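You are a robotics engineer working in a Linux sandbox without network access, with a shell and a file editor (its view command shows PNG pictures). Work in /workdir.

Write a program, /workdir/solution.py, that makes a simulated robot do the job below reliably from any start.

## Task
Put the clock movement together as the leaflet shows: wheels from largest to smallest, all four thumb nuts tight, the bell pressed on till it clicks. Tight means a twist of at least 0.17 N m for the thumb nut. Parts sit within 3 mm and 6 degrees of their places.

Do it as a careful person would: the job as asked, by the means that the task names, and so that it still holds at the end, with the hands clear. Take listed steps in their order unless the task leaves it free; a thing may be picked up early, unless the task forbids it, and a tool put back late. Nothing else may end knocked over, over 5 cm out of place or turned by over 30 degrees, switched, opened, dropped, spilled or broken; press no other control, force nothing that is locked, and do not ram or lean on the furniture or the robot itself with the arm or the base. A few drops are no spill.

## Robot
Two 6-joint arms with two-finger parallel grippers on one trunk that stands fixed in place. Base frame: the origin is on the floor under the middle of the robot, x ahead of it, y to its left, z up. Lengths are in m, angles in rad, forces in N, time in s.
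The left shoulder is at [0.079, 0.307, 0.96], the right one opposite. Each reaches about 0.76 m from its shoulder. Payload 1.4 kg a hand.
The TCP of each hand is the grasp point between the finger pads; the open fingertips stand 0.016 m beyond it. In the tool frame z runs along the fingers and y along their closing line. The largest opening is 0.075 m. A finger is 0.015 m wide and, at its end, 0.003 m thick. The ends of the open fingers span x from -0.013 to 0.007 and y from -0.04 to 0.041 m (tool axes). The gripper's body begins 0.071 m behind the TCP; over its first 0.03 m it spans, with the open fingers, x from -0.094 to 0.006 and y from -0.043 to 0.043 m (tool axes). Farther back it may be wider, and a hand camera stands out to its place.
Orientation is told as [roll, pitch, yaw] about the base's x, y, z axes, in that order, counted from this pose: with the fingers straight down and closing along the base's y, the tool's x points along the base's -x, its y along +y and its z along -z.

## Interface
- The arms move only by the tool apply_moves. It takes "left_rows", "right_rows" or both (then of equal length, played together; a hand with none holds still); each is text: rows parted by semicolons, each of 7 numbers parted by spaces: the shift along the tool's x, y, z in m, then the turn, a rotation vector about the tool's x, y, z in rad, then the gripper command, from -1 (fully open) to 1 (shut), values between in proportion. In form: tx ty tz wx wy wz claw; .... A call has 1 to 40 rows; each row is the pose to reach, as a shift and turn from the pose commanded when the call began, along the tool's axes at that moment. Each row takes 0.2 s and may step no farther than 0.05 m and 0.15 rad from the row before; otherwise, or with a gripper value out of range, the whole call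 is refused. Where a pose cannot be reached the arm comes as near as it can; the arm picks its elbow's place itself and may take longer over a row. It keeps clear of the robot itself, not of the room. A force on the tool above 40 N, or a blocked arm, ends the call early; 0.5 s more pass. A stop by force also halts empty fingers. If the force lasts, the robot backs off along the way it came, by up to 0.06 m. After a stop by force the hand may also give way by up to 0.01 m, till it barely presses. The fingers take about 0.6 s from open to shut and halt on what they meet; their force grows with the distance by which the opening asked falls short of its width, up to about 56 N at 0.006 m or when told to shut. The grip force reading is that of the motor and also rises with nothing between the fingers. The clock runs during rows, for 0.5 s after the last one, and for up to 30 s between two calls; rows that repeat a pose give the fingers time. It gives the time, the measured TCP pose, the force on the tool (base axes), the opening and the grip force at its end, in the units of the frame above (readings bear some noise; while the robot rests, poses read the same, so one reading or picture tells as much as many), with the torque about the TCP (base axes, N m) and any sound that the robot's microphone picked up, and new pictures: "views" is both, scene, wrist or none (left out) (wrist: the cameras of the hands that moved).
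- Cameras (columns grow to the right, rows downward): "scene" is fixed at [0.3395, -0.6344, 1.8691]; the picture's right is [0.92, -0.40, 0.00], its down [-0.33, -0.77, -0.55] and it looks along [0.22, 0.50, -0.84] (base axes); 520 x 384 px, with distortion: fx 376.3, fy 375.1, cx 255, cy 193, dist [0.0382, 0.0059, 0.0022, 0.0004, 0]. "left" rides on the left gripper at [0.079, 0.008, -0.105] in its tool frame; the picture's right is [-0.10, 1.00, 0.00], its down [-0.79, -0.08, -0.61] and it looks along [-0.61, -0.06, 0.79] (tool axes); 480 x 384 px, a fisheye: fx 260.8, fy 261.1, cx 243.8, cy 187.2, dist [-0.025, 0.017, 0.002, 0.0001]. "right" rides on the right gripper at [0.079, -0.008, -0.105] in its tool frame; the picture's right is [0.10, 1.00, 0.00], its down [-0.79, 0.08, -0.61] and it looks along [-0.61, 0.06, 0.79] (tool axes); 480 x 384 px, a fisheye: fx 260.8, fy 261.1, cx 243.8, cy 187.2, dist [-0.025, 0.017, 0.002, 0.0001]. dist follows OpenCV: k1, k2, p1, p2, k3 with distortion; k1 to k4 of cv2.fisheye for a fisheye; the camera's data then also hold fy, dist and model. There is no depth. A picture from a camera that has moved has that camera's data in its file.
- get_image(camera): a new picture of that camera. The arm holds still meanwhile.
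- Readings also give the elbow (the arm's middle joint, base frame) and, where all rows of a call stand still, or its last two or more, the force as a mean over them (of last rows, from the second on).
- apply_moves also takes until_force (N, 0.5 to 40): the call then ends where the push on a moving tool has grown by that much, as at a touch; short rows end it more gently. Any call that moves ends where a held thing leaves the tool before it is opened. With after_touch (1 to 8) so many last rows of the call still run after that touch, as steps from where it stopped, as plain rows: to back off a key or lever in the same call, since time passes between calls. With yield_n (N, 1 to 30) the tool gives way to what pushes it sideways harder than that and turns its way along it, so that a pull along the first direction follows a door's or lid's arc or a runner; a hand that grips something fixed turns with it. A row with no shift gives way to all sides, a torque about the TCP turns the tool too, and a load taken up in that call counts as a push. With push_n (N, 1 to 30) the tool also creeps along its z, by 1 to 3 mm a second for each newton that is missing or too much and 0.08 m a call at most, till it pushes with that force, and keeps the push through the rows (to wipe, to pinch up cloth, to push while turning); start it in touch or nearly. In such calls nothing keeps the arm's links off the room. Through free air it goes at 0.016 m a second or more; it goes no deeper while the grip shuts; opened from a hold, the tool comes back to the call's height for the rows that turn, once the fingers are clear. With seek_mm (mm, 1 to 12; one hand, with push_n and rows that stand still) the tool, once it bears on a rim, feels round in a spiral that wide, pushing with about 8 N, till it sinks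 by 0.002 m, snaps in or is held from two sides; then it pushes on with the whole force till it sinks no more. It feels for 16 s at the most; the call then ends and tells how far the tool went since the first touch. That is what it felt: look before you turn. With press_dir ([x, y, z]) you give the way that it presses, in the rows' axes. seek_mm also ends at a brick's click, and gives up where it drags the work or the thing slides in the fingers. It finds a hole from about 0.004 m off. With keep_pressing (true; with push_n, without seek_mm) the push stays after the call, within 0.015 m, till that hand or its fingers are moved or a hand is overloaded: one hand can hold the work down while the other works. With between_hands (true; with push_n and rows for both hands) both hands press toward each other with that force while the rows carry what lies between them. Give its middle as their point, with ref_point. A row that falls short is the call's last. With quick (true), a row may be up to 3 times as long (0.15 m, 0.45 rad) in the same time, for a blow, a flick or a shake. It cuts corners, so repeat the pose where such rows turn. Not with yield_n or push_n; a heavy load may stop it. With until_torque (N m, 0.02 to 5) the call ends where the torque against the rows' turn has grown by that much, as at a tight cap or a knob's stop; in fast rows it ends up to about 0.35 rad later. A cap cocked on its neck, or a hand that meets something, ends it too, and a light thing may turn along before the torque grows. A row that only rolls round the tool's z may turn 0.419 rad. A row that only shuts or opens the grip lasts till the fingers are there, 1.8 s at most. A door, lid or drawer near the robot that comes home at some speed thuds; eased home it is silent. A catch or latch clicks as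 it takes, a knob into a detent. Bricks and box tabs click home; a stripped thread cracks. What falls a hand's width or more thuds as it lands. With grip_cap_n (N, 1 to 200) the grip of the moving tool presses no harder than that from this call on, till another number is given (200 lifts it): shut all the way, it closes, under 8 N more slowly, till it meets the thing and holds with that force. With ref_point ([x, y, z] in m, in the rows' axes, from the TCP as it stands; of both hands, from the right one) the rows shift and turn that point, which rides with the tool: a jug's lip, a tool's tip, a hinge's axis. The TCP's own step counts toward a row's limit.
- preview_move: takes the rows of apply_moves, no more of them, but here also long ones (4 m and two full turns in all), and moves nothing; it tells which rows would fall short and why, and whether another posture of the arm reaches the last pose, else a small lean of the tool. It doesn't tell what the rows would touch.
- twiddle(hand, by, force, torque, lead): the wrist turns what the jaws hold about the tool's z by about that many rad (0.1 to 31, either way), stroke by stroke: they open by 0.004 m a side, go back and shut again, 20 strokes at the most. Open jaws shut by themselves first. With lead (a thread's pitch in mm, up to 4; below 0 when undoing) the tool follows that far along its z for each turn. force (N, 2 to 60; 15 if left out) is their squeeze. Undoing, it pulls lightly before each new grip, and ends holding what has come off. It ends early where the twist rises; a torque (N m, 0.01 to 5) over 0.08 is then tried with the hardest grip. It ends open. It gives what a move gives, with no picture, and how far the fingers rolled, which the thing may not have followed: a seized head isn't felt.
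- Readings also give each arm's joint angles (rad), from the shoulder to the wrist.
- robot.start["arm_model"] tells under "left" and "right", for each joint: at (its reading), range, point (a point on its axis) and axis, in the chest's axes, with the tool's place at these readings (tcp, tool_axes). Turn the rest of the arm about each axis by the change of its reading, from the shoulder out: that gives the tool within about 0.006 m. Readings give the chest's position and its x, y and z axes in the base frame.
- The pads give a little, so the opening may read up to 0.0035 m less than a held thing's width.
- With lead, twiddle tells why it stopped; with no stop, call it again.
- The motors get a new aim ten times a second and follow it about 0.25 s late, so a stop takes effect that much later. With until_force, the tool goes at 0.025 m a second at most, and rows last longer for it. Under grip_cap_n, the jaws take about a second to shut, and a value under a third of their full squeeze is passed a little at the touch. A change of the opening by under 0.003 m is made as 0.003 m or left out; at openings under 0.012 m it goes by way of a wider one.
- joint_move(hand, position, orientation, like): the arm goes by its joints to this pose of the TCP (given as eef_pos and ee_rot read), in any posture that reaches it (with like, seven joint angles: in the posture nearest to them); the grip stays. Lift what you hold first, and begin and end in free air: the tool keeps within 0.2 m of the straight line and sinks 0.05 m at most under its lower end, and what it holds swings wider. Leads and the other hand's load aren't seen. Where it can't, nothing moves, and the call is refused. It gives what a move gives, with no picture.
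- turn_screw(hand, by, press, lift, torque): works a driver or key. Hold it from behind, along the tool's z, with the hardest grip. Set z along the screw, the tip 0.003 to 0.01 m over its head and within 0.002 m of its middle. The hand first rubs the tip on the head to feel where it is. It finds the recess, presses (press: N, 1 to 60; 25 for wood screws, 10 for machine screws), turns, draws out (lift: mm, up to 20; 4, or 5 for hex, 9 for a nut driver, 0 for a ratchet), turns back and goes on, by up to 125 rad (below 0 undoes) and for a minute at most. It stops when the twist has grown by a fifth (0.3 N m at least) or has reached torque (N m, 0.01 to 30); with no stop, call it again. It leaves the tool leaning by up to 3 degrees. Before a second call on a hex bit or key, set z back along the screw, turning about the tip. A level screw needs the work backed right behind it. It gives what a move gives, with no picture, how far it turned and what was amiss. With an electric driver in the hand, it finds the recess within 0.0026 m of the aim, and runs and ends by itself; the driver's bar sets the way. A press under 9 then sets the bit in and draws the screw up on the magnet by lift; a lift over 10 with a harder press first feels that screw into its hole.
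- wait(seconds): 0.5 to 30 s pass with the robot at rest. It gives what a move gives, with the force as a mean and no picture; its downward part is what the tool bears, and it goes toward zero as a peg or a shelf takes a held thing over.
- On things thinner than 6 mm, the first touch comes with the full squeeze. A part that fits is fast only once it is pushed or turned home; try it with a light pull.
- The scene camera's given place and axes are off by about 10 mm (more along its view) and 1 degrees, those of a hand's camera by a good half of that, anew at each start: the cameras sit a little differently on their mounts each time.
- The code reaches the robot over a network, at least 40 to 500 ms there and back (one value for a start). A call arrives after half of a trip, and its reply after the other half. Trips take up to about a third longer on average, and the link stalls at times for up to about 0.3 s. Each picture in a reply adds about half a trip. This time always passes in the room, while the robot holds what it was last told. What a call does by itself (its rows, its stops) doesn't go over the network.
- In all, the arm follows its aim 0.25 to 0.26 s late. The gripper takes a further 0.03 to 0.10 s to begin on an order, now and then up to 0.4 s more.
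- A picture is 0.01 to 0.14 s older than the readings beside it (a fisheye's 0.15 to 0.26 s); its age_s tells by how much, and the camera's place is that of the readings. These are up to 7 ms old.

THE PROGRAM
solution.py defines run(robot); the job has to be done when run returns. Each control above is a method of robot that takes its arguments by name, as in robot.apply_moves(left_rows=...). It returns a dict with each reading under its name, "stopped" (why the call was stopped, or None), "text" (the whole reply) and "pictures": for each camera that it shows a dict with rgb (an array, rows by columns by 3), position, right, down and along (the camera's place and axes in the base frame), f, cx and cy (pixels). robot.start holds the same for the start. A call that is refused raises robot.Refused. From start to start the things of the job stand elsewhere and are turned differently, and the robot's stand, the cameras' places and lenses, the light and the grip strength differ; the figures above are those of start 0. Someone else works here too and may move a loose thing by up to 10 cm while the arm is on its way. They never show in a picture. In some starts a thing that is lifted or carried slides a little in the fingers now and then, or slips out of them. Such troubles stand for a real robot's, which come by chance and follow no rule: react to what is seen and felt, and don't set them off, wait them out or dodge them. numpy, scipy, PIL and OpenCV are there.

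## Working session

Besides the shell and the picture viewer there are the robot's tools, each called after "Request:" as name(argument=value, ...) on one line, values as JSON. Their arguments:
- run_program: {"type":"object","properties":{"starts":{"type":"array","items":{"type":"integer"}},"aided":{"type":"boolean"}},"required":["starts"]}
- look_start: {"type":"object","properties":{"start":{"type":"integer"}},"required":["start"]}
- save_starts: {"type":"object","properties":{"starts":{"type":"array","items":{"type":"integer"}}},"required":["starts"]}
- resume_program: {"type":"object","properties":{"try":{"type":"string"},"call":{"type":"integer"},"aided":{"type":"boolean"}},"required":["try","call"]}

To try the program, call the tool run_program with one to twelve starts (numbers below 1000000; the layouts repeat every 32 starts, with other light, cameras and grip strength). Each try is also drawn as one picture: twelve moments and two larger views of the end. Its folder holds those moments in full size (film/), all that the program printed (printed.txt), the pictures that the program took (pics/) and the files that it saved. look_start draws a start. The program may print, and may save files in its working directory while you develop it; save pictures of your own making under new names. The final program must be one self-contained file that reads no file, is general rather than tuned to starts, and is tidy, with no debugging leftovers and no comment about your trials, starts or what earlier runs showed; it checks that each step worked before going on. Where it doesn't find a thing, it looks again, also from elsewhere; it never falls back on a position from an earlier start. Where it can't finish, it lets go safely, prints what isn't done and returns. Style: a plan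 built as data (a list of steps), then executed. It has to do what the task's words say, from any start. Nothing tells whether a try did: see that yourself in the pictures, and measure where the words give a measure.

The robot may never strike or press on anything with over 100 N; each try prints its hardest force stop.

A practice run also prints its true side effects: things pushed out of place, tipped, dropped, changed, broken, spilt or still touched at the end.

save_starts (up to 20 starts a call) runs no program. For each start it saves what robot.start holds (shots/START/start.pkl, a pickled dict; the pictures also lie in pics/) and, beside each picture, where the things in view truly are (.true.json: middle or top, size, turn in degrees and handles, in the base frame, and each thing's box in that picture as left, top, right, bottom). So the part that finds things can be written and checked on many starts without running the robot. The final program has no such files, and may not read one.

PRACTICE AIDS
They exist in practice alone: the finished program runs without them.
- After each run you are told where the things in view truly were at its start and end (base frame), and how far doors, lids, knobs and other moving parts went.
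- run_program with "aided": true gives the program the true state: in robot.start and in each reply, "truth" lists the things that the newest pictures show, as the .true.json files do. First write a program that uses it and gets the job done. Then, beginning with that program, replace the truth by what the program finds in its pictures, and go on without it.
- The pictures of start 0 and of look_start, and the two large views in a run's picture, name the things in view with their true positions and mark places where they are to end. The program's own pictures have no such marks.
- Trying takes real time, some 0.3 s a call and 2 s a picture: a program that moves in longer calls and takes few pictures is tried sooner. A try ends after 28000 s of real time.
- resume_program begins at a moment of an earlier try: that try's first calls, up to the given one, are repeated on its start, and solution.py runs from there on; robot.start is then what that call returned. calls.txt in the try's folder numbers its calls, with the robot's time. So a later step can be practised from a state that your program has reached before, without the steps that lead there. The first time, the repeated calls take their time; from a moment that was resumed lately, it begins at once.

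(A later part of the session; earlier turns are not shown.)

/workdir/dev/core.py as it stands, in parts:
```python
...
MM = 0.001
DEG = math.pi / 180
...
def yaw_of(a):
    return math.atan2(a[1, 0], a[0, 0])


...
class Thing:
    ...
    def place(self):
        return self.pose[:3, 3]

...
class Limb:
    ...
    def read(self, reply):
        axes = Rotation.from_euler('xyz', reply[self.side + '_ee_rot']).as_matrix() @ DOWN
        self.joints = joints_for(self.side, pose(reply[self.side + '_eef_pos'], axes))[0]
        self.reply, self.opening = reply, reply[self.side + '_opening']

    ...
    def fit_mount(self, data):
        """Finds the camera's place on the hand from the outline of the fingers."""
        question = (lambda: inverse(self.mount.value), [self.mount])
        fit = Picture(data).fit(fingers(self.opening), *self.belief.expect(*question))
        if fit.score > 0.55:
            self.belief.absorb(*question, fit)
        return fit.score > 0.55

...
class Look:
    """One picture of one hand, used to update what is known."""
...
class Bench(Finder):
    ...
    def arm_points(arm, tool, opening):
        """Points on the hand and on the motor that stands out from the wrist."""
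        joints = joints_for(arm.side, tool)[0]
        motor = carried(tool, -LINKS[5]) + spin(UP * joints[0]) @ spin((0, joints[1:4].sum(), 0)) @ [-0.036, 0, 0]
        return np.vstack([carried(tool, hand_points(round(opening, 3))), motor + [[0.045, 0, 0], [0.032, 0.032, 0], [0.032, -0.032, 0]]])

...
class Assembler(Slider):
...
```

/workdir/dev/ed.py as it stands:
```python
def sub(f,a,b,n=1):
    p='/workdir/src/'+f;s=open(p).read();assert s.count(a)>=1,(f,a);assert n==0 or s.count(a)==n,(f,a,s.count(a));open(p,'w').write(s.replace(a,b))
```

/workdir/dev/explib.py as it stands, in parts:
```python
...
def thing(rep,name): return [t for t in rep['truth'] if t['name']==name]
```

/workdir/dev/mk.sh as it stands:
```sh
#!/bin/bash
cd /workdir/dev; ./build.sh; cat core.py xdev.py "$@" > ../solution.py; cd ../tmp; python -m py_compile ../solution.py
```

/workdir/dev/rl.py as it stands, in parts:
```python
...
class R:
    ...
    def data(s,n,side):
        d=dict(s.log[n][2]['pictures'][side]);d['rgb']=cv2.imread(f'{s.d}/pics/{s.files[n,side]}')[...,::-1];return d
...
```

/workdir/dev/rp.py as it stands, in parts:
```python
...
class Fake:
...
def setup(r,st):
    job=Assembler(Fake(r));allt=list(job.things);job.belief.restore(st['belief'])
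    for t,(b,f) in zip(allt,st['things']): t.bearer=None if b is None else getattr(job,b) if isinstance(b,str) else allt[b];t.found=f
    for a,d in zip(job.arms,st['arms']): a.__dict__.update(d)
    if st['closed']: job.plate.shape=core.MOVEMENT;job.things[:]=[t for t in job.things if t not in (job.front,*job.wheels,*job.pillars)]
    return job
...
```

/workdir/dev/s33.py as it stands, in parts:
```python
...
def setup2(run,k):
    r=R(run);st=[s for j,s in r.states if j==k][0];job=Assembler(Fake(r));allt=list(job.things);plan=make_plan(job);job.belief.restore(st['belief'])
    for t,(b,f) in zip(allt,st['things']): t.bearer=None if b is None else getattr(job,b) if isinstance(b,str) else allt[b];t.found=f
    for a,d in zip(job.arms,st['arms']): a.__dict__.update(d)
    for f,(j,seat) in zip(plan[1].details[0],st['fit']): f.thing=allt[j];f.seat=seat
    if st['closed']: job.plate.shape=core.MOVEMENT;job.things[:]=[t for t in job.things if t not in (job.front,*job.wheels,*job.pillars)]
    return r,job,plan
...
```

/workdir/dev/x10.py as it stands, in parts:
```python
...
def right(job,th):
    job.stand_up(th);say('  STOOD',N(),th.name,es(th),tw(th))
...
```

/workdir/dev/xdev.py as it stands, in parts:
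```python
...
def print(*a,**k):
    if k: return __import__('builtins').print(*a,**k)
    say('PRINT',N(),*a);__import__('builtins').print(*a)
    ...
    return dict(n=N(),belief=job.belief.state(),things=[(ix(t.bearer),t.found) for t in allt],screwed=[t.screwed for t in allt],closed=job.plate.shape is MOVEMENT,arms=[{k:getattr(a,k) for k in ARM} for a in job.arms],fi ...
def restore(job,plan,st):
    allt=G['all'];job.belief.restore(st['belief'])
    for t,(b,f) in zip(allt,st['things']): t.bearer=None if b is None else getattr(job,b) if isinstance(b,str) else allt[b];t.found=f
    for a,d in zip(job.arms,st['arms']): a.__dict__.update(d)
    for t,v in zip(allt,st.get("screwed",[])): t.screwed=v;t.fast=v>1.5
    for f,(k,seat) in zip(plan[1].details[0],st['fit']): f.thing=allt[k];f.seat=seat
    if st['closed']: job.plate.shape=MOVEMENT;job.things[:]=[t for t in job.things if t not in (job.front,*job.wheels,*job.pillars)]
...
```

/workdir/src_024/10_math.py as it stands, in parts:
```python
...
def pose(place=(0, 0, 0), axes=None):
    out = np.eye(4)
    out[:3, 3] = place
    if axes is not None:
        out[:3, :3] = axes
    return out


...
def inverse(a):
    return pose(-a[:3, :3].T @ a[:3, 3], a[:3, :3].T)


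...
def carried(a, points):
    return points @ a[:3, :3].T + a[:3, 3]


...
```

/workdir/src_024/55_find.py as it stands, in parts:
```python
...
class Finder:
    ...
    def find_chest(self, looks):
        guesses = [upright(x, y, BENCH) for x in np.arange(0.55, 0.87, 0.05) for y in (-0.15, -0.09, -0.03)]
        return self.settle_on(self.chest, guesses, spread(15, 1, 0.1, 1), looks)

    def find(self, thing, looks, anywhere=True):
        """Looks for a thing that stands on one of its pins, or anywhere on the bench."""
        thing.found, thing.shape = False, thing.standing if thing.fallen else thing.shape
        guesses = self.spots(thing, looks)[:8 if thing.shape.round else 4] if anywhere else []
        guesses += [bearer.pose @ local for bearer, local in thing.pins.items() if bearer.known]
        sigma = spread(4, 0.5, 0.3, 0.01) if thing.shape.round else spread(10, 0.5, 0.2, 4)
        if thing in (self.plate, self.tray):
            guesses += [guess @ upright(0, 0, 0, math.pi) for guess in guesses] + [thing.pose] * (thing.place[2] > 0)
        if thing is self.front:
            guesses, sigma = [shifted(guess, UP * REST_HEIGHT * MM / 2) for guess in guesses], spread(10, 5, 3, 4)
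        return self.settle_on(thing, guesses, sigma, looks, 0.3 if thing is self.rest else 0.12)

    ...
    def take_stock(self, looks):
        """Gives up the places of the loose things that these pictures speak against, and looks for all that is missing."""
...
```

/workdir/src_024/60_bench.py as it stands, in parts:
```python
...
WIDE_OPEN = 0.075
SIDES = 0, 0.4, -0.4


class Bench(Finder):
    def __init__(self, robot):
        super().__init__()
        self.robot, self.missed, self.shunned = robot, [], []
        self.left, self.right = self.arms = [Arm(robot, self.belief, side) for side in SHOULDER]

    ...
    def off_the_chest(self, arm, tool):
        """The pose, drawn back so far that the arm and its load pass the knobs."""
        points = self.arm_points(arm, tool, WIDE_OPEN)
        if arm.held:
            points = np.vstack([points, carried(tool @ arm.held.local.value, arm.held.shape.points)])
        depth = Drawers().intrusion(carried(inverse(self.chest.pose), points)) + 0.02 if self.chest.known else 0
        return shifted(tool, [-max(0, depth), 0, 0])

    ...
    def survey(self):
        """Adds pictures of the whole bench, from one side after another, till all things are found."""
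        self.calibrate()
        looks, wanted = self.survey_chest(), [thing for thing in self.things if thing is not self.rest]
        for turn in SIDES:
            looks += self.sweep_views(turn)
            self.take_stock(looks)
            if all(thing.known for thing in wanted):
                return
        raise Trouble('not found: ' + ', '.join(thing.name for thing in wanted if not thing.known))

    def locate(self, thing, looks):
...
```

```bash
cd /workdir; cat src/50_arm.py
```

```text
# ---------------------------------------------------------------- moving an arm

PINCH = np.array([-1.5, 0, 11.5]) * MM


def pinching(place, heading, tilt):
    """The tool pose that has the spot between the fingertips at this place."""
    return hand_pose(place, heading, tilt) @ pose(-PINCH)


def between(a, b, part):
    turn = Rotation.from_matrix(b[:3, :3] @ a[:3, :3].T).as_rotvec()
    return pose(a[:3, 3] + (b[:3, 3] - a[:3, 3]) * part, spin(turn * part) @ a[:3, :3])


def straight(a, b, stride=0.02):
    step = step_between(a, b)
    count = max(1, math.ceil(np.linalg.norm(step[:3]) / stride), math.ceil(np.linalg.norm(step[3:]) / 0.13))
    return [between(a, b, (k + 1) / count) for k in range(count)]


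class Arm(Limb):
    """Moves are lists of joint angles as the robot reads them; tool poses are true ones."""
    TREMOR = np.array([11, 25, -25, 20, 20, 20]) / 1000
    WRIST_TREMOR = np.array([0, 0, 0, 17, 19, 17]) / 1000
    STIFFNESS = np.array([75, 78, 70, 10.5, 9, 4.5])

    def __init__(self, robot, belief, side):
        super().__init__(belief, side, robot.start)
        self.robot, self.claw, self.held, self.parked, self.synced = robot, -1.0, None, False, False
        self.aim, self.sag, self.sag_gain = self.joints, np.zeros(6), 1.0
        self.studied, self.sounds = False, []

    @property
    def force(self):
        return np.array(self.reply[self.side + '_contact_force'])

    @property
    def twist(self):
        """How hard the held thing resists a clockwise turn about the upright through the pinch."""
        lever = -self.pose[:3, :3] @ PINCH
        return self.reply[self.side + '_ft_torque'][2] + np.cross(lever, self.force)[2]

    @property
    def heading(self):
        return math.atan2(-self.pose[0, 1], self.pose[1, 1])

    @property
    def pinch(self):
        return carried(self.pose, PINCH)

    @property
    def aimed(self):
        """Where the present aim would take the tool in free air."""
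        return self.pose_at(self.aim - self.sag)

    def distance_to(self, place):
        return np.linalg.norm((place - SHOULDER[self.side])[:2])

    def heading_to(self, place):
        return math.atan2(place[1] - SHOULDER[self.side][1], place[0] - SHOULDER[self.side][0])

    def pose_at(self, joints):
        return tool_pose(self.side, joints + self.offsets.value) @ self.play.value

    def joints_at(self, tool):
        return joints_for(self.side, tool @ inverse(self.play.value))[0] - self.offsets.value

    def aim_at(self, tool):
        return self.joints_at(tool) + self.sag

    def room(self, tool):
        """By how much the pose is within reach, in rad of the joint that is nearest to its end."""
        joints, spare = joints_for(self.side, tool)
        read = joints - self.offsets.value
        return min((read - JOINT_LOW).min(), (JOINT_HIGH - read).min(), read[2] - 0.58, spare * 30)

    def set_opening(self, opening):
        self.claw = float(np.clip(1 - opening / 0.0375, -1, 1))

    def send(self, aims, look=False, **options):
        """Plays the aims in as many calls as it takes; tells whether they ran to their end."""
        aims = [aim.clip(JOINT_LOW, JOINT_HIGH) for aim in aims]
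        while aims:
            part, aims, start = aims[:40], aims[40:], tool_pose(self.side, self.aim)
            steps = [step_between(start, tool_pose(self.side, aim)) for aim in part]
            rows = ';'.join(' '.join(f'{value:.6f}' for value in (*step, self.claw)) for step in steps)
            views = 'wrist' if look and not aims else 'none'
            self.read(self.robot.apply_moves(**{self.side + '_rows': rows}, views=views, **options))
            self.aim, self.parked = part[-1], False
            self.sounds.append(str(self.reply.get('heard') or ''))
            if self.reply['stopped']:
                self.aim, self.sag_gain, self.synced = self.joints + self.sag, 1.0, False
                return False
        return True

    def move(self, aims, look=False, **options):
        if not self.send(aims, look, **options):
            raise Trouble(f'the {self.side} arm was stopped ({self.reply["stopped"]})')

    def pause(self, rows, look=False):
        self.move([self.aim] * rows, look)

    def sync(self):
        """In free air: after a stop the robot's own aim is unknown, and a move by the joints sets it anew."""
        tool = tool_pose(self.side, self.joints + self.sag)
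        self.aim, self.sag_gain = self.joints + self.sag, 1.0
        self.read(self.robot.joint_move(hand=self.side, position=list(tool[:3, 3]), like=self.reply[self.side + '_joint angles'],
                                        orientation=list(Rotation.from_matrix(tool[:3, :3] @ DOWN).as_euler('xyz'))))
        self.synced = True

    def sweep(self, start, end, stride=0.035):
        count = 1
        while True:
            aims = [start + (end - start) * k / count for k in range(count + 1)]
            tools = [tool_pose(self.side, aim) for aim in aims]
            steps = np.array([step_between(a, b) for a, b in zip(tools, tools[1:])])
            excess = max(np.linalg.norm(steps[:, :3], axis=1).max() / stride, np.linalg.norm(steps[:, 3:], axis=1).max() / 0.12)
            if excess <= 1:
                return aims[1:]
            count = max(count + 1, int(count * excess))

    def through(self, tools, stride=0.035):
        """Aims that lead from the present one through these poses."""
        aims = [self.aim]
        for tool in tools:
            aims += self.sweep(aims[-1], self.aim_at(tool), stride)
        return aims[1:]

    def line(self, tool, stride=0.02):
        return self.through(straight(self.aimed, tool, stride))

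    def raised(self, tool, height):
        """The pose lifted to a height; drawn toward the shoulder as far as the reach asks, and swung out as the wrist asks."""
        tool = shifted(tool, UP * max(0, height - tool[2, 3]))
        inward = unit((SHOULDER[self.side] - tool[:3, 3]) * [1, 1, 0])
        for _ in range(80):
            _, _, elbow, pitch, _, _ = self.joints_at(tool)
            if pitch > JOINT_HIGH[3] - 0.08:
                tool = pose(tool[:3, 3], spin(np.cross(UP, inward) * 0.02) @ tool[:3, :3])
            elif elbow < 0.66:
                tool = shifted(tool, inward * 0.003)
            else:
                break
        return tool

    def lift(self, by, look=False):
        self.sag_gain = 1.0
        self.move(self.line(self.raised(self.pose, self.pose[2, 3] + by), 0.008), look)

    @staticmethod
    def tremor(aim, size, count=8):
        """A fading tremor frees the joints from their friction, so that they come to rest on their aim."""
        return [aim + size * (1 - k / count) * (-1) ** k for k in range(count + 1)]

    def settle(self, aims, look=True):
        self.move(aims + self.tremor(aims[-1], self.TREMOR), look)
        if abs(self.aim - self.joints).max() > 0.13:
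            self.synced = False
            raise Trouble(f'the {self.side} arm does not follow its aim')
        self.sag = self.sag + self.sag_gain * (self.aim - self.joints - self.sag)
        self.sag_gain = max(0.35, self.sag_gain / 2)

    def trim(self, change):
        """Turns joints by a little; a tremor frees those of the wrist, and friction holds the others that are not to turn."""
        aim = np.r_[self.aim[:3], (self.joints + self.sag)[3:]] + change
        self.move(self.tremor(aim, self.WRIST_TREMOR, 6))

    def nod(self, angle, look=False):
        """Lowers the tool by the shoulder alone: on that arc the other joints' friction cannot lead it astray."""
        aims = self.sweep(self.aim, self.aim + [0, angle, 0, 0, 0, 0], 0.003)
        self.move(aims + aims[-1:] * 2, look)

    @property
    def levers(self):
        """How each joint moves the fingertips."""
        return np.array([(carried(self.pose_at(self.joints + step), PINCH) - self.pinch) / 1e-4 for step in np.eye(6) * 1e-4])

    def creep(self, place):
        """Takes the fingertips the last millimetres: by the wrist, and by the shoulder step by step against its friction."""
        for _ in range(6):
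            if np.linalg.norm(place - self.pinch) < 0.9 * MM:
                break
            shoulder, pitch, sway = np.linalg.solve(self.levers[[1, 3, 4]].T, place - self.pinch).clip(-0.03, 0.03)
            self.trim(np.array([0, shoulder, 0, pitch, sway, 0]))
        self.pause(1, True)

    def bias(self, force):
        """How far the soft joints' aims have to lie off for the fingertips to push with this force."""
        return self.levers @ force / self.STIFFNESS

    def relax(self):
        self.move(self.sweep(self.aim, self.joints + self.sag, 0.01))

    def shut(self, look=False):
        self.claw = 1.0
        self.pause(5, look)

    def open(self, opening):
        self.set_opening(opening)
        self.pause(3)
```

```bash
cd /workdir/dev; python - <<'E'
from ed import sub
sub('55_find.py',"+ [thing.pose] * (thing.place[2] > 0)","+ [thing.pose] * int(thing.place[2] > 0)")
E
./mk.sh; cat > s80.py <<'E'
from rp import *
import sys
def pics(r): return sorted(r.files)
def survey(run,upto=None,stock=True):
    r=R(run);job=Assembler(Fake(r));looks=[];calib=set()
    for n,side in pics(r):
        if upto and n>upto: break
        arm=getattr(job,side);m=n
        while side+'_eef_pos' not in r.log[m][2]: m-=1
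        o=dict(r.log[m][2]);o['pictures']={side:r.data(n,side)};arm.read(o)
        if r.log[n][0]=='get_image' and n<8: arm.fit_mount(o['pictures'][side]);continue
        looks.append(Look(arm,job.things))
        if len(looks)==2: ok=job.find_chest(looks);print(run,'chest',ok,job.chest.place/MM,'%.1f'%(yaw_of(job.chest.pose)/DEG),'offs',job.right.offsets.value/DEG)
    if stock: job.take_stock(looks);print('   after',job.chest.place/MM,'%.1f'%(yaw_of(job.chest.pose)/DEG),[t.name for t in job.things if not t.known],'offs',job.right.offsets.value/DEG,job.left.offsets.value/DEG)
    return r,job,looks
if __name__=='__main__':
  for run in sys.argv[1:]: r,job,looks=survey(run,20)
E
time python s80.py 024_start185; python - <<'E'
import sys;sys.path.insert(0,'/workdir/dev')
from rl import *
r=R('024_start185')
for n in range(15,21):
    o=r.log[n][2];print(n,r.log[n][0],np.array(o['right_eef_pos'])*1000,np.array(o['right_ee_rot'])/DEG,np.array(o['right_joint angles'])/DEG,np.array(o['right_elbow'])*1000,o['right_contact_force'])
E
```

```text
024_start185 chest True [662.1  12.2 759.9] 1.1 offs [ 1.2 -0.2 -0.4  4.6  3.4  0.6]
   after [632.6  -4.5 758.8] -2.3 [] offs [-2.2  1.6 -1.6  6.2  0.7 -1.9] [-1.9  0.4 -1.  -1.3  1.1 -1.2]
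15 apply_moves [499.6 -50.7 933.4] [  3.3 -18.8  29.2] [28.5 49.7  0.  44.  67.5 86.5 -0.7] [ 254.9 -194.1 1131. ] [-2.3, -2.3, -0.8]
16 apply_moves [ 410.1 -106.7  921.8] [ 3.5 -7.5 28.4] [27.5 32.2  0.  75.7 64.6 86.4 -0.8] [ 201.9 -226.  1183.1] [3.6, 1.4, -0.1]
17 apply_moves [ 518.2 -183.3  931.1] [  3.1 -10.5  14.9] [13.3 51.   0.  41.6 77.  86.6 -1.6] [ 279.2 -248.2 1125.9] [-6.7, -1.1, -1.7]
18 apply_moves [ 404.8 -253.1  926. ] [ 3.2 -7.6  7.8] [ 6.3 20.2  0.  92.3 60.1 86.6 -1.5] [ 169.9 -288.1 1208.2] [0.9, 1.0, 0.2]
19 apply_moves [ 507.9 -317.4  929.1] [ 3.1 -5.9 -1.7] [-3.3 48.7  0.  46.3 79.2 86.7 -1.6] [ 278.  -311.9 1134. ] [4.5, -0.5, 1.6]
20 apply_moves [ 509.5 -318.4  930.2] [ 3.1 -6.3 -1.8] [-3.4 48.8  0.  45.9 79.1 86.7 -1.6] [ 278.1 -313.1 1134.1] [4.5, -1.2, 2.0]
real	1m1.501s
user	0m58.261s
sys	0m0.364s
```

```bash
cd /workdir/dev; cat par.sh; cat ../src/45_sight.py; time ./par.sh s80.py 024_start173 024_start174 024_start175 024_start176 024_start177 024_start181 024_start182 024_start184 024_start186 024_start190 024_start187
```

```text
#!/bin/bash
# par.sh script args... : splits args over two processes
export OMP_NUM_THREADS=1 OPENBLAS_NUM_THREADS=1; s=$1; shift; a=();b=();i=0
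for x in "$@"; do if ((i++%2)); then b+=($x); else a+=($x); fi; done
python $s "${a[@]}" > ../tmp/a.txt 2>&1 & python $s "${b[@]}" > ../tmp/b.txt 2>&1; wait; cat ../tmp/a.txt ../tmp/b.txt
class Look:
    """One picture of one hand, used to update what is known."""

    def __init__(self, limb, things):
        self.limb, self.belief, self.things, self.joints = limb, limb.belief, things, limb.joints
        self.picture = limb.picture(limb.reply['pictures'][limb.side])
        self.fits, self.later = {}, None
        self.belief.loosen(limb.offsets, np.full(6, 0.03 * DEG))
        self.belief.reset(limb.play, np.eye(4), limb.PLAY)

    def __enter__(self):
        """Takes the limb back to where it was for this picture; the joints' play is found anew with each."""
        self.later, self.limb.joints = self.limb.joints, self.joints
        self.belief.reset(self.limb.play, np.eye(4), self.limb.PLAY)
        return self

    def __exit__(self, *_):
        self.limb.joints = self.later
        self.belief.reset(self.limb.play, np.eye(4), self.limb.PLAY)

    def screens(self, thing):
        """The other things that may stand between the camera and this one."""
        camera, far = self.limb.camera, self.distance(thing)
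        return [(other.shape, inverse(camera) @ other.pose) for other in self.things
                if other is not thing and other.known and self.distance(other) < far + 0.1
                and np.linalg.norm(other.place - thing.place) < 0.25]

    def distance(self, thing):
        return np.linalg.norm(thing.place - self.limb.camera[:3, 3])

    def shown(self, thing):
        """The share of the thing's edges that the picture should show."""
        if not thing.known or self.distance(thing) > thing.shape.range:
            return 0
        at = inverse(self.limb.camera) @ thing.pose
        return self.picture.trace(thing.shape, at, self.screens(thing))[-1].sum() / thing.shape.weight.sum() * (at[2, 3] > 0.02)

    def try_fit(self, thing, doubt=None):
        expected, covariance = self.belief.expect(*self.limb.question(thing))
        if doubt is not None:
            covariance = covariance + (np.diag(doubt ** 2) if doubt.ndim == 1 else doubt)
        fit = self.picture.fit(thing.shape, expected, covariance, self.screens(thing))
        vague = math.sqrt(covariance[0, 0] + covariance[1, 1]) > 4 * MM
        fit.good = fit.score > thing.shape.needs + 0.07 * vague and fit.shown > thing.shape.share * (1 + vague)
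        return fit

    def see(self, thing, doubt=None):
        """Finds the thing where it is expected or, failing that, within the doubt; tells whether it did."""
        self.fits.pop(thing, None)
        if self.shown(thing) < thing.shape.share:
            return False
        fit = self.try_fit(thing)
        if doubt is not None and fit.score < thing.shape.needs + 0.15:
            other = self.try_fit(thing, np.hypot(doubt, spread(2, 3, 1.5, 1) * (not thing.shape.small)))
            if other.good and other.score > fit.score + 0.06:
                fit = other
                self.belief.loosen(thing.local, doubt)
                if not thing.shape.small:
                    self.belief.loosen(self.limb.offsets, np.full(6, 0.5 * DEG))
        self.fits[thing] = fit
        if fit.good:
            self.belief.absorb(*self.limb.question(thing), fit)
        return fit.good

    def see_held(self, thing, anew):
        """Finds how the thing sits in the fingers: anew, or where it has plainly slid along their pads or swung between them."""
        closing = thing.local.value[1, :3]
        slide = np.diag(thing.doubt(0.3, 2, 0.3, 2) ** 2)
        for way in np.r_[np.cross(closing, UP) * 0.7 * MM, 0, 0, 0], np.r_[np.cross(UP * thing.pinch, closing), closing] * 3 * DEG:
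            slide = slide + np.outer(way, way)
        self.fits[thing], other = self.try_fit(thing), self.try_fit(thing, slide)
        if other.score > 0.35 and (anew or other.score > self.fits[thing].score + 0.1):
            self.fits[thing] = other
            self.belief.loosen(thing.local, slide / 4 if anew else slide)
            self.belief.absorb(*self.limb.question(thing), other)

    def unexplained(self, bars):
        """A copy in which the known small things and these bars of the large ones are hidden."""
        look = copy(self)
        look.picture = copy(self.picture)
        look.picture.blind = self.picture.blind.copy()
        with look:
            for thing in self.things:
                if thing.known and look.distance(thing) < 0.45:
                    for points in bars.get(thing.shape, [thing.shape.points * [1.2, 1.2, 1]] * thing.shape.small):
                        look.picture.cover(carried(inverse(self.limb.camera) @ thing.pose, points))
        return look

    def saw(self, thing):
        return thing in self.fits and self.fits[thing].good


024_start173 chest True [693.8 -80.1 760.2] 0.2 offs [ 0.5 -0.8 -0.2 -1.7 -0.6 -4. ]
   after [688.4 -62.5 758.8] 1.5 [] offs [ 1.5  0.4 -0.8 -1.3 -1.4 -4.7] [ 1.7  0.1 -0.2  2.   0.8  0.8]
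024_start175 chest True [694.3  13.3 760.2] -0.5 offs [-0.2  0.3  0.2 -1.4  0.5  2. ]
   after [684.6  21.5 759.3] 0.0 [] offs [ 0.1  0.1 -0.3  0.5 -0.2  1.7] [-0.6 -0.2  0.2  0.2 -1.8 -1.3]
024_start177 chest True [ 684.7 -130.9  760.1] -0.2 offs [-0.1  0.2  0.5  0.4  0.4  1. ]
   after [ 678.2 -126.8  760. ] 0.1 [] offs [ 0.2  0.4 -0.5  2.4  0.1  1.1] [ 0.1 -0.  -0.1  2.4 -0.4 -1.6]
024_start182 chest True [740.6   7.8 760. ] -0.8 offs [-0.   0.2 -0.1  0.1  1.4  1. ]
   after [736.4   7.  758.6] -1.0 [] offs [-0.8  0.3 -0.5  1.3  0.5  0. ] [-1.4  0.4 -1.1 -0.7 -0.1  0.8]
024_start186 chest True [ 658.5 -126.7  760.2] 0.2 offs [ 0.5 -0.1 -0.7 -4.9 -0.3  0.6]
   after [ 654.3 -121.2  759.1] 0.5 [] offs [ 0.7  0.9 -1.8 -3.3 -0.8  0.3] [ 0.1  0.4 -1.3 -2.4 -1.8  1.6]
024_start187 chest True [ 702.6 -168.2  760.2] 0.9 offs [ 0.3  1.  -0.  -3.7 -0.8  1. ]
   after [ 691.2 -179.   759.6] -0.2 [] offs [-0.4  0.1 -0.5 -0.7 -1.1  1. ] [-0.7 -0.1 -0.6 -1.1 -1.4  3. ]
024_start174 chest True [ 739.8 -135.8  760.1] -0.4 offs [-0.1  0.9  0.3 -0.3  3.  -1.1]
   after [ 729.7 -144.5  759.6] -1.2 [] offs [ 0.2  0.5 -0.7  2.7  3.3  0. ] [-0.9  0.3 -1.1 -0.2  2.   3.3]
024_start176 chest True [ 688.3 -176.   760.1] 0.4 offs [ 0.7  1.   0.4 -0.7  1.  -2. ]
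   after [ 678.4 -181.5  759.5] -0.1 [] offs [ 0.2  0.2  0.   1.8  0.4 -2.5] [-0.5 -0.1 -0.2  1.5 -0.7  0.2]
024_start181 chest True [700.9  10.6 760.2] -0.6 offs [ 0.3 -0.9 -0.4 -2.5 -0.8 -3.7]
   after [695.7  27.  760. ] 0.6 [] offs [ 0.3 -0.2 -0.3 -2.7 -2.2 -5.1] [ 0.4 -0.2 -0.5 -1.  -0.7 -1.7]
024_start184 chest True [634.2 -76.6 760.1] 0.7 offs [ 0.3 -1.4 -0.2 -0.1  0.1 -1.4]
   after [633.3 -59.8 758.6] 2.0 [] offs [ 2.3  0.5 -1.3 -0.3  0.3 -1.2] [ 2.4  1.  -0.4  4.4  1.5  1.5]
024_start190 chest True [687.8 -83.2 760.1] -0.5 offs [ 0.4  0.7  0.3  0.   1.6 -3.2]
   after [683.5 -96.7 759.5] -1.6 [] offs [-0.9  0.1  0.   2.1  1.1 -3.4] [-1.7 -0.  -0.7 -1.3 -0.2  1.1]
real	6m55.291s
user	11m24.101s
sys	0m1.375s
```

```bash
cd /workdir/dev; ls ../runs/024_start185/film; cat > s81.py <<'E'
from s80 import *
r,job,looks=survey('024_start185',20)
a=job.right
for n in (15,17,19):
    o=r.log[n][2];a.read(o);pts=job.arm_points(a,a.pose,.075);loc=carried(inverse(job.chest.pose),pts)
    print(n,a.pose[:3,3]/MM,'motor',pts[-3]/MM,loc[-3]/MM,'far hand',loc[loc[:-3,0].argmax()]/MM)
E
python s81.py; grep -n "LINKS" ../src/10_math.py | head -4
```

```text
00_0s.png
01_7s.png
02_21s.png
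03_26s.png
04_42s.png
05_49s.png
06_62s.png
07_70s.png
08_81s.png
09_87s.png
10_104s.png
11_109s.png
024_start185 chest True [662.1  12.2 759.9] 1.1 offs [ 1.2 -0.2 -0.4  4.6  3.4  0.6]
   after [632.6  -4.5 758.8] -2.3 [] offs [-2.2  1.6 -1.6  6.2  0.7 -1.9] [-1.9  0.4 -1.  -1.3  1.1 -1.2]
15 [491.2 -80.3 925.2] motor [ 576.6  -67.5 1104.8] [-54.1 -64.6 346. ] far hand [-49.5 -80.5 254.7]
17 [ 501.8 -208.5  926.6] motor [ 614.  -200.6 1098.3] [ -11.3 -196.2  339.8] far hand [ -24.9 -227.   244.3]
19 [ 485.5 -336.   926.9] motor [ 610.6 -348.5 1092.7] [  -8.7 -344.1  334.4] far hand [ -39.5 -384.4  281.3]
90:LINKS = np.array([[0.02, 0, 0], [0, 0, 0.264], [-0.06, 0, 0.245], [0, 0, 0.074], [0, 0, 0], [0.044, 0, 0.1663]])
97:    for angle, axis, link in zip(joints, JOINT_AXES, LINKS):
106:    wrist = tool[:3, 3] - axes @ LINKS[5] - SHOULDER[side]
110:    out = math.hypot(wrist[0], wrist[1]) - LINKS[0, 0] - LINKS[3, 2] * math.sin(pitch)
```

```bash
cd /workdir/dev; python - <<'E'
from ed import sub
sub('60_bench.py',"        self.robot, self.missed, self.shunned = robot, [], []\n","        self.robot, self.missed, self.shunned, self.berth = robot, [], [], WIDE_BERTH\n")
sub('60_bench.py',"SIDES = 0, 0.4, -0.4\n","SIDES = 0, 0.4, -0.4\nWIDE_BERTH, BERTH = 0.055, 0.02\n")
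sub('60_bench.py',"points)) + 0.02 if self.chest.known else 0","points)) + self.berth if self.chest.known else 0")
sub('60_bench.py',"""            if all(thing.known for thing in wanted):
                return
""","""            if all(thing.known for thing in wanted):
                self.berth = BERTH
                return
""")
E
grep -n "RESUME: restore" xdev.py; sed -i 's/def restore(job,plan,st):/def restore(job,plan,st):\n    job.berth=BERTH/' xdev.py; sed -i 's/allt=list(job.things);job.belief.restore/allt=list(job.things);job.berth=BERTH;job.belief.restore/' rp.py; sed -i 's/plan=make_plan(job);job.belief.restore/plan=make_plan(job);job.berth=BERTH;job.belief.restore/' s33.py; ./mk.sh; cat mock2.py; cat ../src/65_stance.py ../src/70_handle.py
```

```text
92:    if RESUME: restore(job,plan,RESUME[1]);return [s for s in plan[RESUME[0]:] if not SKIP(s)]
from mock import *
def dry(k):
    W=world(k,Assembler);plan=make_plan(W);F=plan[1].details[0];out=[]
    useless=[];held=[]
    W.pick=lambda t,s:held.append(t)
    def sd(arm,goal,h): t=held.pop();out.append('[%s>%s]'%((t.place[:2]/MM).round(),(goal[:2,3]/MM).round()));t.put(None,goal,spread(1,1,1,1))
    W.set_down=sd;W.make_way(F)
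    for price in 6,2,2,2,3,3,4,5,6:
        stud,spots=W.first_leg(F,[math.inf if s in useless else price+.2*W.stud_stance(s).cost for s in range(4)])
        if not spots: break
        st=W.stud_stance(stud,spots[:8]);n=0
        for _ in range(12):
            ch,spots=W.first_leg(F,[2.5*(o!=stud) for o in range(4)]);ok=bool(ch==stud)
            for p in spots[:3]*ok:
                ok=ok and W.can_pull(st.arm,pinching(p,st.take,st.tilt))
                if ok: W.plate.put(None,final(W,[(stud,complex(*p[:2]))]),spread(1,1,1,1));n+=1
            if not ok: break
        useless=[] if n else useless+[stud];out.append('%d:%d%s%.0f'%(stud,n,st.arm.side[0],st.tilt/DEG))
    out.append('x%.0f'%(W.plate.place[0]/MM))
    W.far_ones_first(*plan[2].details);S=lambda s:'%s%.0f'%(s.arm.side[0].upper(),s.tilt/DEG) if s.arm else 'NONE'
    for f in F:
        th=f.thing;goal=W.plate.pose@f.seat;direct=lambda:cheapest(W.stance(a,th,th.pose,goal,f.top,f.care) for a in W.arms);s=direct();t=''
        if s.cost>2*RELAY_COST:
            c,there,stop=W.relay(th,goal,f.top,f.care)
            if c<s.cost: th.put(None,stop,spread(1,1,1,1));t=S(there)+'>';s=direct()
        t+=S(s)+('!' if s.cost>tilt_cost(s.tilt)+5 else '');th.put(W.plate,f.seat,spread(1,1,1,1))
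        if th is W.front: W.plate.shape=MOVEMENT;W.things[:]=[x for x in W.things if x not in (W.front,*W.wheels,*W.pillars)];t='| '+t+' |'
        if th.shape is NUT:
            try: s=W.turning_stance(th);t+='(%s/%.0f)'%(S(s),(s.take-s.give)/DEG)
            except Trouble: t+='(NONE)'
            th.put(W.plate,shifted(f.seat,-UP*.006),spread(1,1,1,1))
        out.append(t)
    return ' '.join(out)
for k in map(int,sys.argv[1:]):
    t0=time.time();print(k,dry(k),'t%.0f'%(time.time()-t0),flush=True)
# ---------------------------------------------------------------- choosing how to take a thing

@dataclass(eq=False)
class Fitting:
    """A thing, its seat on the back plate, and how far the pin that it goes over stands above that seat."""
    thing: Thing
    seat: np.ndarray
    top: float

    @property
    def care(self):
        """How much an upright hand matters: a short thing in a tilted hand is hard to judge."""
        return 2.5 if self.thing.shape is NUT else 1.0


@dataclass
class Stance:
    """The hand's tilt, and its headings where it takes a thing and where it gives it up."""
    cost: float = math.inf
    arm: Arm = None
    tilt: float = 0.0
    take: float = 0.0
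    give: float = 0.0


TILTS = np.arange(8, 51, 3) * DEG
TURNS = np.arange(-90, 91, 10) * DEG
WIDER_TO_TAKE, WIDER_TO_LEAVE = 0.02, 0.009
RELAY_COST = 3.0
BENCH_DEPTH = 0.35


def tilt_cost(tilt):
    return 0.15 * tilt / DEG + 0.02 * np.maximum(0, tilt / DEG - 25) ** 2


def cheapest(stances):
    return min([Stance(), *stances], key=lambda stance: stance.cost)


class Chooser(Bench):
    def awkwardness(self, arm, thing, place, heading, tilt, wider, rise):
        """How crowded and how twisted a pinch of the thing at this place is, and how like one that has led to trouble.
        Infinite where it can't be done."""
        tool = pinching(place + UP * thing.pinch, heading, tilt)
        if min(arm.room(tool), arm.room(shifted(tool, UP * rise))) < 0.07:
            return math.inf
        gap = self.clearance(arm, tool, thing.width + wider, [thing]) / MM
        alike = sum(math.exp(-(wrapped(heading - way) / 0.45) ** 2) for other, spot, way in self.shunned
                    if other is arm and np.linalg.norm((spot - place)[:2]) < 0.03)
        crowded = np.interp(gap, (1, 7, 16), (6.5, 0.9, 0), left=math.inf)
        return crowded + 1.5 * abs(wrapped(heading - arm.heading_to(place))) + 5 * alike

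    def giving(self, arm, thing, goal, top, tilt, headings=None):
        headings = arm.heading_to(goal[:3, 3]) + TURNS if headings is None else headings
        return min((self.awkwardness(arm, thing, goal[:3, 3], heading, tilt, WIDER_TO_LEAVE, top + 0.016), heading)
                   for heading in headings)

    def stance(self, arm, thing, start, goal, top, care=1.0):
        """The best way for this arm to carry the thing from one pose to another; the hand's tilt can't change on the way."""
        found = []
        for tilt in TILTS:
            if tilt_cost(tilt) * care > cheapest(found).cost:
                break
            takes = sorted((self.awkwardness(arm, thing, start[:3, 3], heading, tilt, WIDER_TO_TAKE, 0.036), heading)
                           for heading in arm.heading_to(start[:3, 3]) + TURNS)
            for cost, take in takes[:1] if thing.shape.round else takes:
                if cost < math.inf:
                    bearing, turn = arm.heading_to(goal[:3, 3]), yaw_of(goal) - yaw_of(start)
                    headings = None if thing.shape.round else [bearing + wrapped(take + turn - bearing, math.pi)]
                    more, give = self.giving(arm, thing, goal, top, tilt, headings)
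                    found.append(Stance(cost + more + tilt_cost(tilt) * care, arm, tilt, take, give))
        return cheapest(found)

    def free_room(self, points, but, overhang=0.0):
        """How far these spots on the bench lie from the chest's knobs or the bench's front edge, and how far from the things."""
        depth, gaps = -carried(inverse(self.chest.pose), points)[..., 0], []
        for thing in self.things:
            if thing.known and thing.bearer is None and thing not in (self.chest, *but):
                local = carried(inverse(upright(*thing.place, yaw_of(thing.pose))), points)
                gaps += [solid.beside(local) for solid in thing.shape.solids]
        return np.array([np.minimum(BENCH_DEPTH - depth, depth - Drawers.KNOB_LENGTH * MM) + overhang, np.min(gaps, 0)])

    def free_poses(self, thing, shape=None):
        """Poses in which the thing can be stood on the bench, each with the room round it."""
        shape = shape or thing.shape
        ys = [other.place[1] for other in self.things if other.known and other is not self.chest]
        yaws = [0.0] if shape.round else np.arange(0, 180, 22.5) * DEG
        poses = [upright(x, y, BENCH, yaw) for x in self.chest.place[0] - np.arange(0.1, BENCH_DEPTH, 0.015)
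                 for y in np.arange(min(ys), max(ys), 0.015) for yaw in yaws]
        gaps = self.free_room(np.array([carried(at, shape.points[::3]) for at in poses]), [thing]).min((0, 2))
        return [(at, gap) for at, gap in zip(poses, gaps) if gap > 0.014]

    def relay(self, thing, goal, top, care):
        """The best way over a stop on the bench, where the thing is taken anew with another tilt or by the other hand."""
        best, free = (math.inf, None, None), self.free_poses(thing)
        for first in self.arms:
            for second in self.arms:
                def promise(option):
                    place = option[0][:3, 3]
                    return (max(first.distance_to(place), first.distance_to(thing.place))
                            + 2 * max(second.distance_to(place), second.distance_to(goal[:3, 3]) - 0.03) - min(option[1], 0.04))

                for stop, _ in sorted(free, key=promise)[:9:2]:
                    there = self.stance(first, thing, thing.pose, stop, 0, 0.25)
                    if there.cost + RELAY_COST < best[0]:
                        cost = there.cost + RELAY_COST + self.stance(second, thing, stop, goal, top, care).cost
                        best = min(best, (cost, there, stop), key=lambda option: option[0])
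        return best


# ---------------------------------------------------------------- picking up, and putting over a pin

FEELING_ROUND = np.array([(0, 0), (0, 0), (-1.8, 0), (1.8, 0), (0, 1.5), (0, -1.5), (-3.5, 0), (3.5, 0)]) * MM
FEELING_CLOSELY = np.array([(0, 0), (0, 0), (0, 0), (-1.1, 0), (1.1, 0), (0, 1.1), (0, -1.1), (0, 0), (-2, 0), (2, 0)]) * MM
SOUNDING = np.array([0, 4]) * MM


class Handler(Chooser):
    def look(self, arm, target=None, doubt=None, anew=False):
        """Updates what is known from a picture of this hand: the large things first, for they tell best how the hand stands."""
        look = self.glance(arm)
        for thing in sorted(self.things, key=lambda thing: (thing.shape.small, thing is not target, -look.shown(thing))):
            if thing is arm.held:
                look.see_held(thing, anew)
            elif thing is target and doubt is not None:
                look.see(thing, doubt)
            elif thing not in (self.chest, self.rest) and not isinstance(thing.bearer, Arm):
                look.see(thing, None if thing.shape.small or thing.bearer else thing.doubt(6, 0.1, 0.1, 3))
        return look

    def watch(self, arm, thing, within):
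        """Looks, and makes sure that the thing is still there, within so many mm."""
        for doubt in within, 2 * within:
            look = self.look(arm, thing, thing.doubt(doubt, 0.2, 0.1, doubt / 2))
            if look.saw(thing) or thing not in look.fits or thing.fast and look.saw(self.plate):
                return
            arm.pause(1, True)
        if look.fits[thing].score > thing.shape.needs - 0.12:
            return
        self.missed.append(thing)
        raise Trouble(f'the {thing.name} is not where it was')

    def study(self, arm):
        """Views of the back plate from three sides tell how this arm's readings are off."""
        for turn in () if arm.studied else (0.6, -0.6, 0):
            if self.view(arm, self.plate.place + UP * 0.04, TRAVEL + 0.02, turn):
                self.look(arm, self.plate)
        arm.studied = True

    def approach(self, arm, thing, tool):
        """Goes to the travelling height over the pose, and looks whether it is safe to go down."""
        aims = self.route(arm, arm.raised(tool, TRAVEL))
        arm.move(aims + aims[-1:] * 2, True)
        self.watch(arm, thing, 6)

    def straddle(self, arm, thing, spot, heading, tilt, heights):
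        """Brings the open fingertips down round a spot of the thing."""
        self.approach(arm, thing, pinching(carried(thing.pose, spot) + UP * heights[0], heading, tilt))
        for up in heights:
            arm.settle(arm.line(pinching(carried(thing.pose, spot) + UP * up, heading, tilt)))
            self.watch(arm, thing, 3)
        self.centre(arm, thing, spot, heading, tilt)

    def centre(self, arm, thing, spot, heading, tilt, aims=None):
        """Brings the fingertips closely round the spot, first by these aims if any are given."""
        miss = np.ones(3)
        for _ in range(5):
            if np.linalg.norm(miss) > 7 * MM:
                arm.settle(aims or arm.line(pinching(carried(thing.pose, spot), heading, tilt)))
            else:
                arm.creep(carried(thing.pose, spot))
            self.watch(arm, thing, 2)
            aims, miss = None, arm.pinch - carried(thing.pose, spot)
            if np.linalg.norm(miss[:2]) < (2.3 if thing.fast else 1.6) * MM and abs(miss[2]) < 2 * MM:
                return
        if np.linalg.norm(miss) > 4 * MM:
            raise Trouble(f'the fingers did not get round the {thing.name}')

    @staticmethod
    def take_over(arm, thing):
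        """From now on the hand bears the thing, which the pads have squared up between them."""
        local = inverse(arm.pose) @ thing.pose
        axis = unit(local[:3, 2] * [1, 0, 1])
        across = unit(local[:3, 0] - axis * (local[:3, 0] @ axis))
        foot = carried(local, UP * thing.pinch) * [1, 0, 1] - axis * thing.pinch
        thing.put(arm, pose(foot, np.c_[across, np.cross(axis, across), axis]), thing.doubt(0.5, 0.5, 0.7, 1))
        arm.held, thing.dropped = thing, False

    def pick(self, thing, stance):
        arm = stance.arm
        self.study(arm)
        arm.set_opening(thing.width + WIDER_TO_TAKE)
        self.straddle(arm, thing, UP * thing.pinch, stance.take, stance.tilt, (0.035, 0.016 - thing.pinch / 4))
        arm.shut(True)
        if abs(arm.opening + 0.0015 - thing.width) > (thing.width / 2 if thing.fallen else 0.003):
            raise Trouble(f'the fingers did not close on the {thing.name} as they should')
        self.take_over(arm, thing)
        self.look(arm, anew=True)
        arm.lift(0.036)
        arm.lift(0.014, True)
        self.check_hold(arm)
        self.look(arm, anew=True)

    @staticmethod
    def check_hold(arm):
        if arm.opening < arm.held.width / 2:
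            raise Trouble(f'the {arm.held.name} has slipped out of the fingers')

    @staticmethod
    def holding(arm, goal, heading):
        """The tool pose that has the held thing at the goal: upright, or leaning a little to spare the arm a full stretch."""
        local = arm.held.local.value
        tool = hand_pose((0, 0, 0), heading, math.atan2(-local[0, 2], -local[2, 2]))
        tool = pose(axes=spin(np.cross((tool @ local)[:3, 2], UP))) @ tool
        if not arm.held.shape.round:
            tool = upright(0, 0, 0, wrapped(yaw_of(goal) - yaw_of(tool @ local), math.pi)) @ tool
        for lean in range(4):
            leaning = pose(axes=spin(-tool[:3, 1] * lean * DEG)) @ tool
            placed = shifted(leaning, goal[:3, 3] - (leaning @ local)[:3, 3])
            if arm.joints_at(placed)[2] > 0.6:
                break
        return placed

    @staticmethod
    def nodded(arm, joints, level):
        """The joint angles after a nod that takes the held thing's foot to this level."""
        for _ in range(3):
            foot = (arm.pose_at(joints) @ arm.held.local.value)[:3, 3]
            joints = joints + np.eye(6)[1] * (foot[2] - level) / (arm.distance_to(foot) - LINKS[0, 0])
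        return joints

    def miss(self, arm, joints, goal):
        """By how much a nod from these joint angles would miss the goal: along x and y, and by the turn at the corners."""
        at = arm.pose_at(self.nodded(arm, joints, goal[2, 3])) @ arm.held.local.value
        turn = 0 if arm.held.shape.round else wrapped(yaw_of(at) - yaw_of(goal), math.pi)
        return np.r_[at[:2, 3] - goal[:2, 3], turn * np.hypot(*STUDS[0]) * MM]

    def hover(self, arm, goal, heading, height):
        return arm.pose_at(self.nodded(arm, arm.joints_at(self.holding(arm, goal, heading)), goal[2, 3] + height))

    def take_aim(self, arm, goal, heading):
        """Holds the thing over a goal (a function, as each picture tells more of it) so that a nod will take it there."""
        for _ in range(4):
            arm.settle(arm.line(self.hover(arm, goal(), heading, 0.01)))
            self.watch(arm, self.plate, 3)
            if np.linalg.norm(self.miss(arm, arm.joints, goal())) < 3 * MM and arm.held.place[2] > goal()[2, 3] + 4 * MM:
                break
        for _ in range(3):
            if np.linalg.norm(self.miss(arm, arm.joints, goal())) < 0.7 * MM:
                break
            for _ in range(4):
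                miss = self.miss(arm, arm.joints, goal())
                if np.linalg.norm(miss) < 0.5 * MM:
                    break
                slopes = np.array([self.miss(arm, arm.joints + step, goal()) - miss for step in np.eye(6)[3:] * 1e-3]).T / 1e-3
                damping = np.diag([1e-5, 1e-5, 1e-2 if arm.held.shape.round else 1e-5])
                arm.trim(np.r_[0, 0, 0, -np.linalg.solve(slopes.T @ slopes + damping, slopes.T @ miss).clip(-0.06, 0.06)])
            self.watch(arm, self.plate, 2)

    def sink(self, arm, level, depth):
        """Nods down to a level and on, till the held thing is so deep below it or bears on something; tells whether it bears."""
        free, still = arm.force[2], 0
        arm.nod(self.nodded(arm, arm.joints, level - MM)[1] - arm.joints[1] + 0.008)
        for _ in range(10):
            height = arm.held.place[2]
            if height < level - depth or still >= 3 or arm.force[2] - free > 6:
                break
            arm.nod(0.006)
            still = still + 1 if arm.held.place[2] > height - 0.7 * MM else 0
        return arm.held.place[2] >= level - depth

    def off_seat(self, fitting):
        """Where the thing's foot is, counted from its seat."""
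        return carried(inverse(self.plate.pose @ fitting.seat), fitting.thing.place)

    def bear_at(self, arm, fitting, height):
        """The held thing bears at this height over its seat. That tells what pictures tell least: how far from the camera it is."""
        thing = fitting.thing
        sight = unit(thing.place - arm.camera[:3, 3])
        way = 17 * sight * sight[2] + UP
        wrong = np.clip(height - self.off_seat(fitting)[2], -3.5 * MM, 3.5 * MM)
        thing.local.value = shifted(thing.local.value, arm.pose[:3, :3].T @ way * wrong / way[2])

    def put_over(self, arm, fitting, heading):
        """Gets the held thing's hole over the top of its pin; where it bears on the pin, tries a little to the side.
        A nut is first made to bear beside its hole."""
        def goal():
            return shifted(self.plate.pose @ fitting.seat, spin(UP * heading) @ [*aside, fitting.top] - drift)

        shape, depth = fitting.thing.shape, min(fitting.top - 0.5 * MM, 8 * MM)
        aside, drift = np.zeros(2), np.zeros(3)
        self.approach(arm, self.plate, self.hover(arm, goal(), heading, 0.018))
        self.check_hold(arm)
        fitting.thing.pins[self.plate] = fitting.seat
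        arm.settle(arm.line(self.hover(arm, goal(), heading, 0.018)))
        self.watch(arm, self.plate, 3)
        for aside in [SOUNDING] * (shape is NUT) + list(FEELING_ROUND if shape.round else FEELING_CLOSELY):
            self.take_aim(arm, goal, heading)
            above = arm.aim - np.eye(6)[1] * 0.015
            bears = self.sink(arm, goal()[2, 3], depth + 2 * MM * (aside is SOUNDING))
            self.look(arm, self.plate)
            self.check_hold(arm)
            off = self.off_seat(fitting)
            if off[2] < fitting.top - 0.62 * depth and np.linalg.norm(off[:2]) < 5 * MM and aside is not SOUNDING:
                return
            if bears and shape.round:
                self.bear_at(arm, fitting, fitting.top)
            elif bears:
                drift = (0.5 * (drift + arm.held.place - goal()[:3, 3]) * [1, 1, 0]).clip(-2.5 * MM, 2.5 * MM)
            arm.move(arm.sweep(arm.aim, above))
        raise Trouble(f'the {fitting.thing.name} did not go over its pin')

    def lower(self, arm, fitting, heading):
        """Slides the held thing down its pin."""
        for beyond in 0.004, 0.008, 0.012, 0.016:
            aims = arm.line(self.holding(arm, shifted(self.plate.pose @ fitting.seat, -UP * beyond), heading), 0.004)
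            arm.move(aims + (arm.tremor(aims[-1], arm.WRIST_TREMOR, 6) if beyond > 0.01 else aims[-1:]))
            if self.off_seat(fitting)[2] < 1.5 * MM:
                break
        self.look(arm, self.plate)
        self.check_hold(arm)
        if self.off_seat(fitting)[2] > max(6 * MM, fitting.top / 2):
            raise Trouble(f'the {fitting.thing.name} is stuck on its pin')
        if fitting.thing.shape is NUT:
            self.bear_at(arm, fitting, 0)
            if np.linalg.norm(self.off_seat(fitting)[:2]) > 5 * MM:
                raise Trouble('the thumb nut is beside its stud')

    def hand_over(self, arm, seat):
        """From now on the back plate bears the held thing."""
        thing, arm.held = arm.held, None
        turn = 0 if thing.shape.round else round((yaw_of(thing.pose) - yaw_of(self.plate.pose)) / math.pi) * math.pi
        thing.put(self.plate, seat @ upright(0, 0, 0, turn), thing.doubt(0.4, 0.7, 0.5, 0.5))
        self.belief.loosen(self.plate.local, spread(0.5, 0, 0, 0.3))

    @staticmethod
    def withdraw(arm, opening):
        arm.relax()
        arm.open(opening)
        arm.sag = np.zeros(6)
        arm.lift(0.055, True)

    def set_down(self, arm, goal, heading):
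        thing = arm.held
        arm.move(self.route(arm, arm.raised(self.hover(arm, goal, heading, 0.02), TRAVEL)))
        for height in 0.025, 0.01:
            arm.settle(arm.line(self.hover(arm, goal, heading, height)))
            self.look(arm)
        self.sink(arm, BENCH, 0.015)
        self.check_hold(arm)
        if thing.place[2] > BENCH + 0.015:
            raise Trouble(f'the {thing.name} did not come down on the bench')
        arm.held = None
        thing.put(None, upright(*thing.place[:2], BENCH, yaw_of(thing.pose)), thing.doubt(2, 0.3, 0.1, 2))
        self.withdraw(arm, thing.width + WIDER_TO_LEAVE)
        self.look(arm, thing, thing.doubt(4, 0.1, 0.1, 3))

    def put_away(self, arm):
        """Stands the held thing on the nearest free spot of the bench."""
        thing, local = arm.held, arm.held.local.value
        for goal, _ in sorted(self.free_poses(thing), key=lambda option: np.linalg.norm(option[0][:2, 3] - thing.place[:2]) - 2 * min(option[1], 0.04))[:200]:
            cost, heading = self.giving(arm, thing, goal, 0, math.atan2(-local[0, 2], -local[2, 2]), self.headings_for(arm, goal))
            if cost < math.inf:
                return self.set_down(arm, goal, heading)
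        raise Trouble(f'there is no free spot for the {thing.name}')

    def empty_hands(self):
        for arm in self.arms:
            if arm.held:
                self.put_away(arm)

    def headings_for(self, arm, goal):
        """The headings at which the hand may hold its load at the goal; None for all."""
        if arm.held.shape.round:
            return None
        bearing = arm.heading_to(goal[:3, 3])
        return [bearing + wrapped(arm.heading + yaw_of(goal) - yaw_of(arm.held.pose) - bearing, math.pi)]

    def fetch(self, fitting):
        """Gets the thing into a hand that can take it to its seat; gives that arm and its heading there."""
        thing, goal = fitting.thing, self.plate.pose @ fitting.seat
        if isinstance(thing.bearer, Arm):
            arm, local = thing.bearer, thing.local.value
            cost, heading = self.giving(arm, thing, goal, fitting.top, math.atan2(-local[0, 2], -local[2, 2]), self.headings_for(arm, goal))
            if cost < math.inf:
                return arm, heading
            self.put_away(arm)

        def direct():
            return cheapest(self.stance(arm, thing, thing.pose, goal, fitting.top, fitting.care) for arm in self.arms)

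        stance = direct()
        if stance.cost > 2 * RELAY_COST:
            cost, there, stop = self.relay(thing, goal, fitting.top, fitting.care)
            if cost < stance.cost:
                self.pick(thing, there)
                self.set_down(there.arm, stop, there.give)
                stance = direct()
        if stance.arm is None:
            self.missed.append(thing)
            raise Trouble(f'no hand can take the {thing.name} to its place')
        self.pick(thing, stance)
        return stance.arm, stance.give
```

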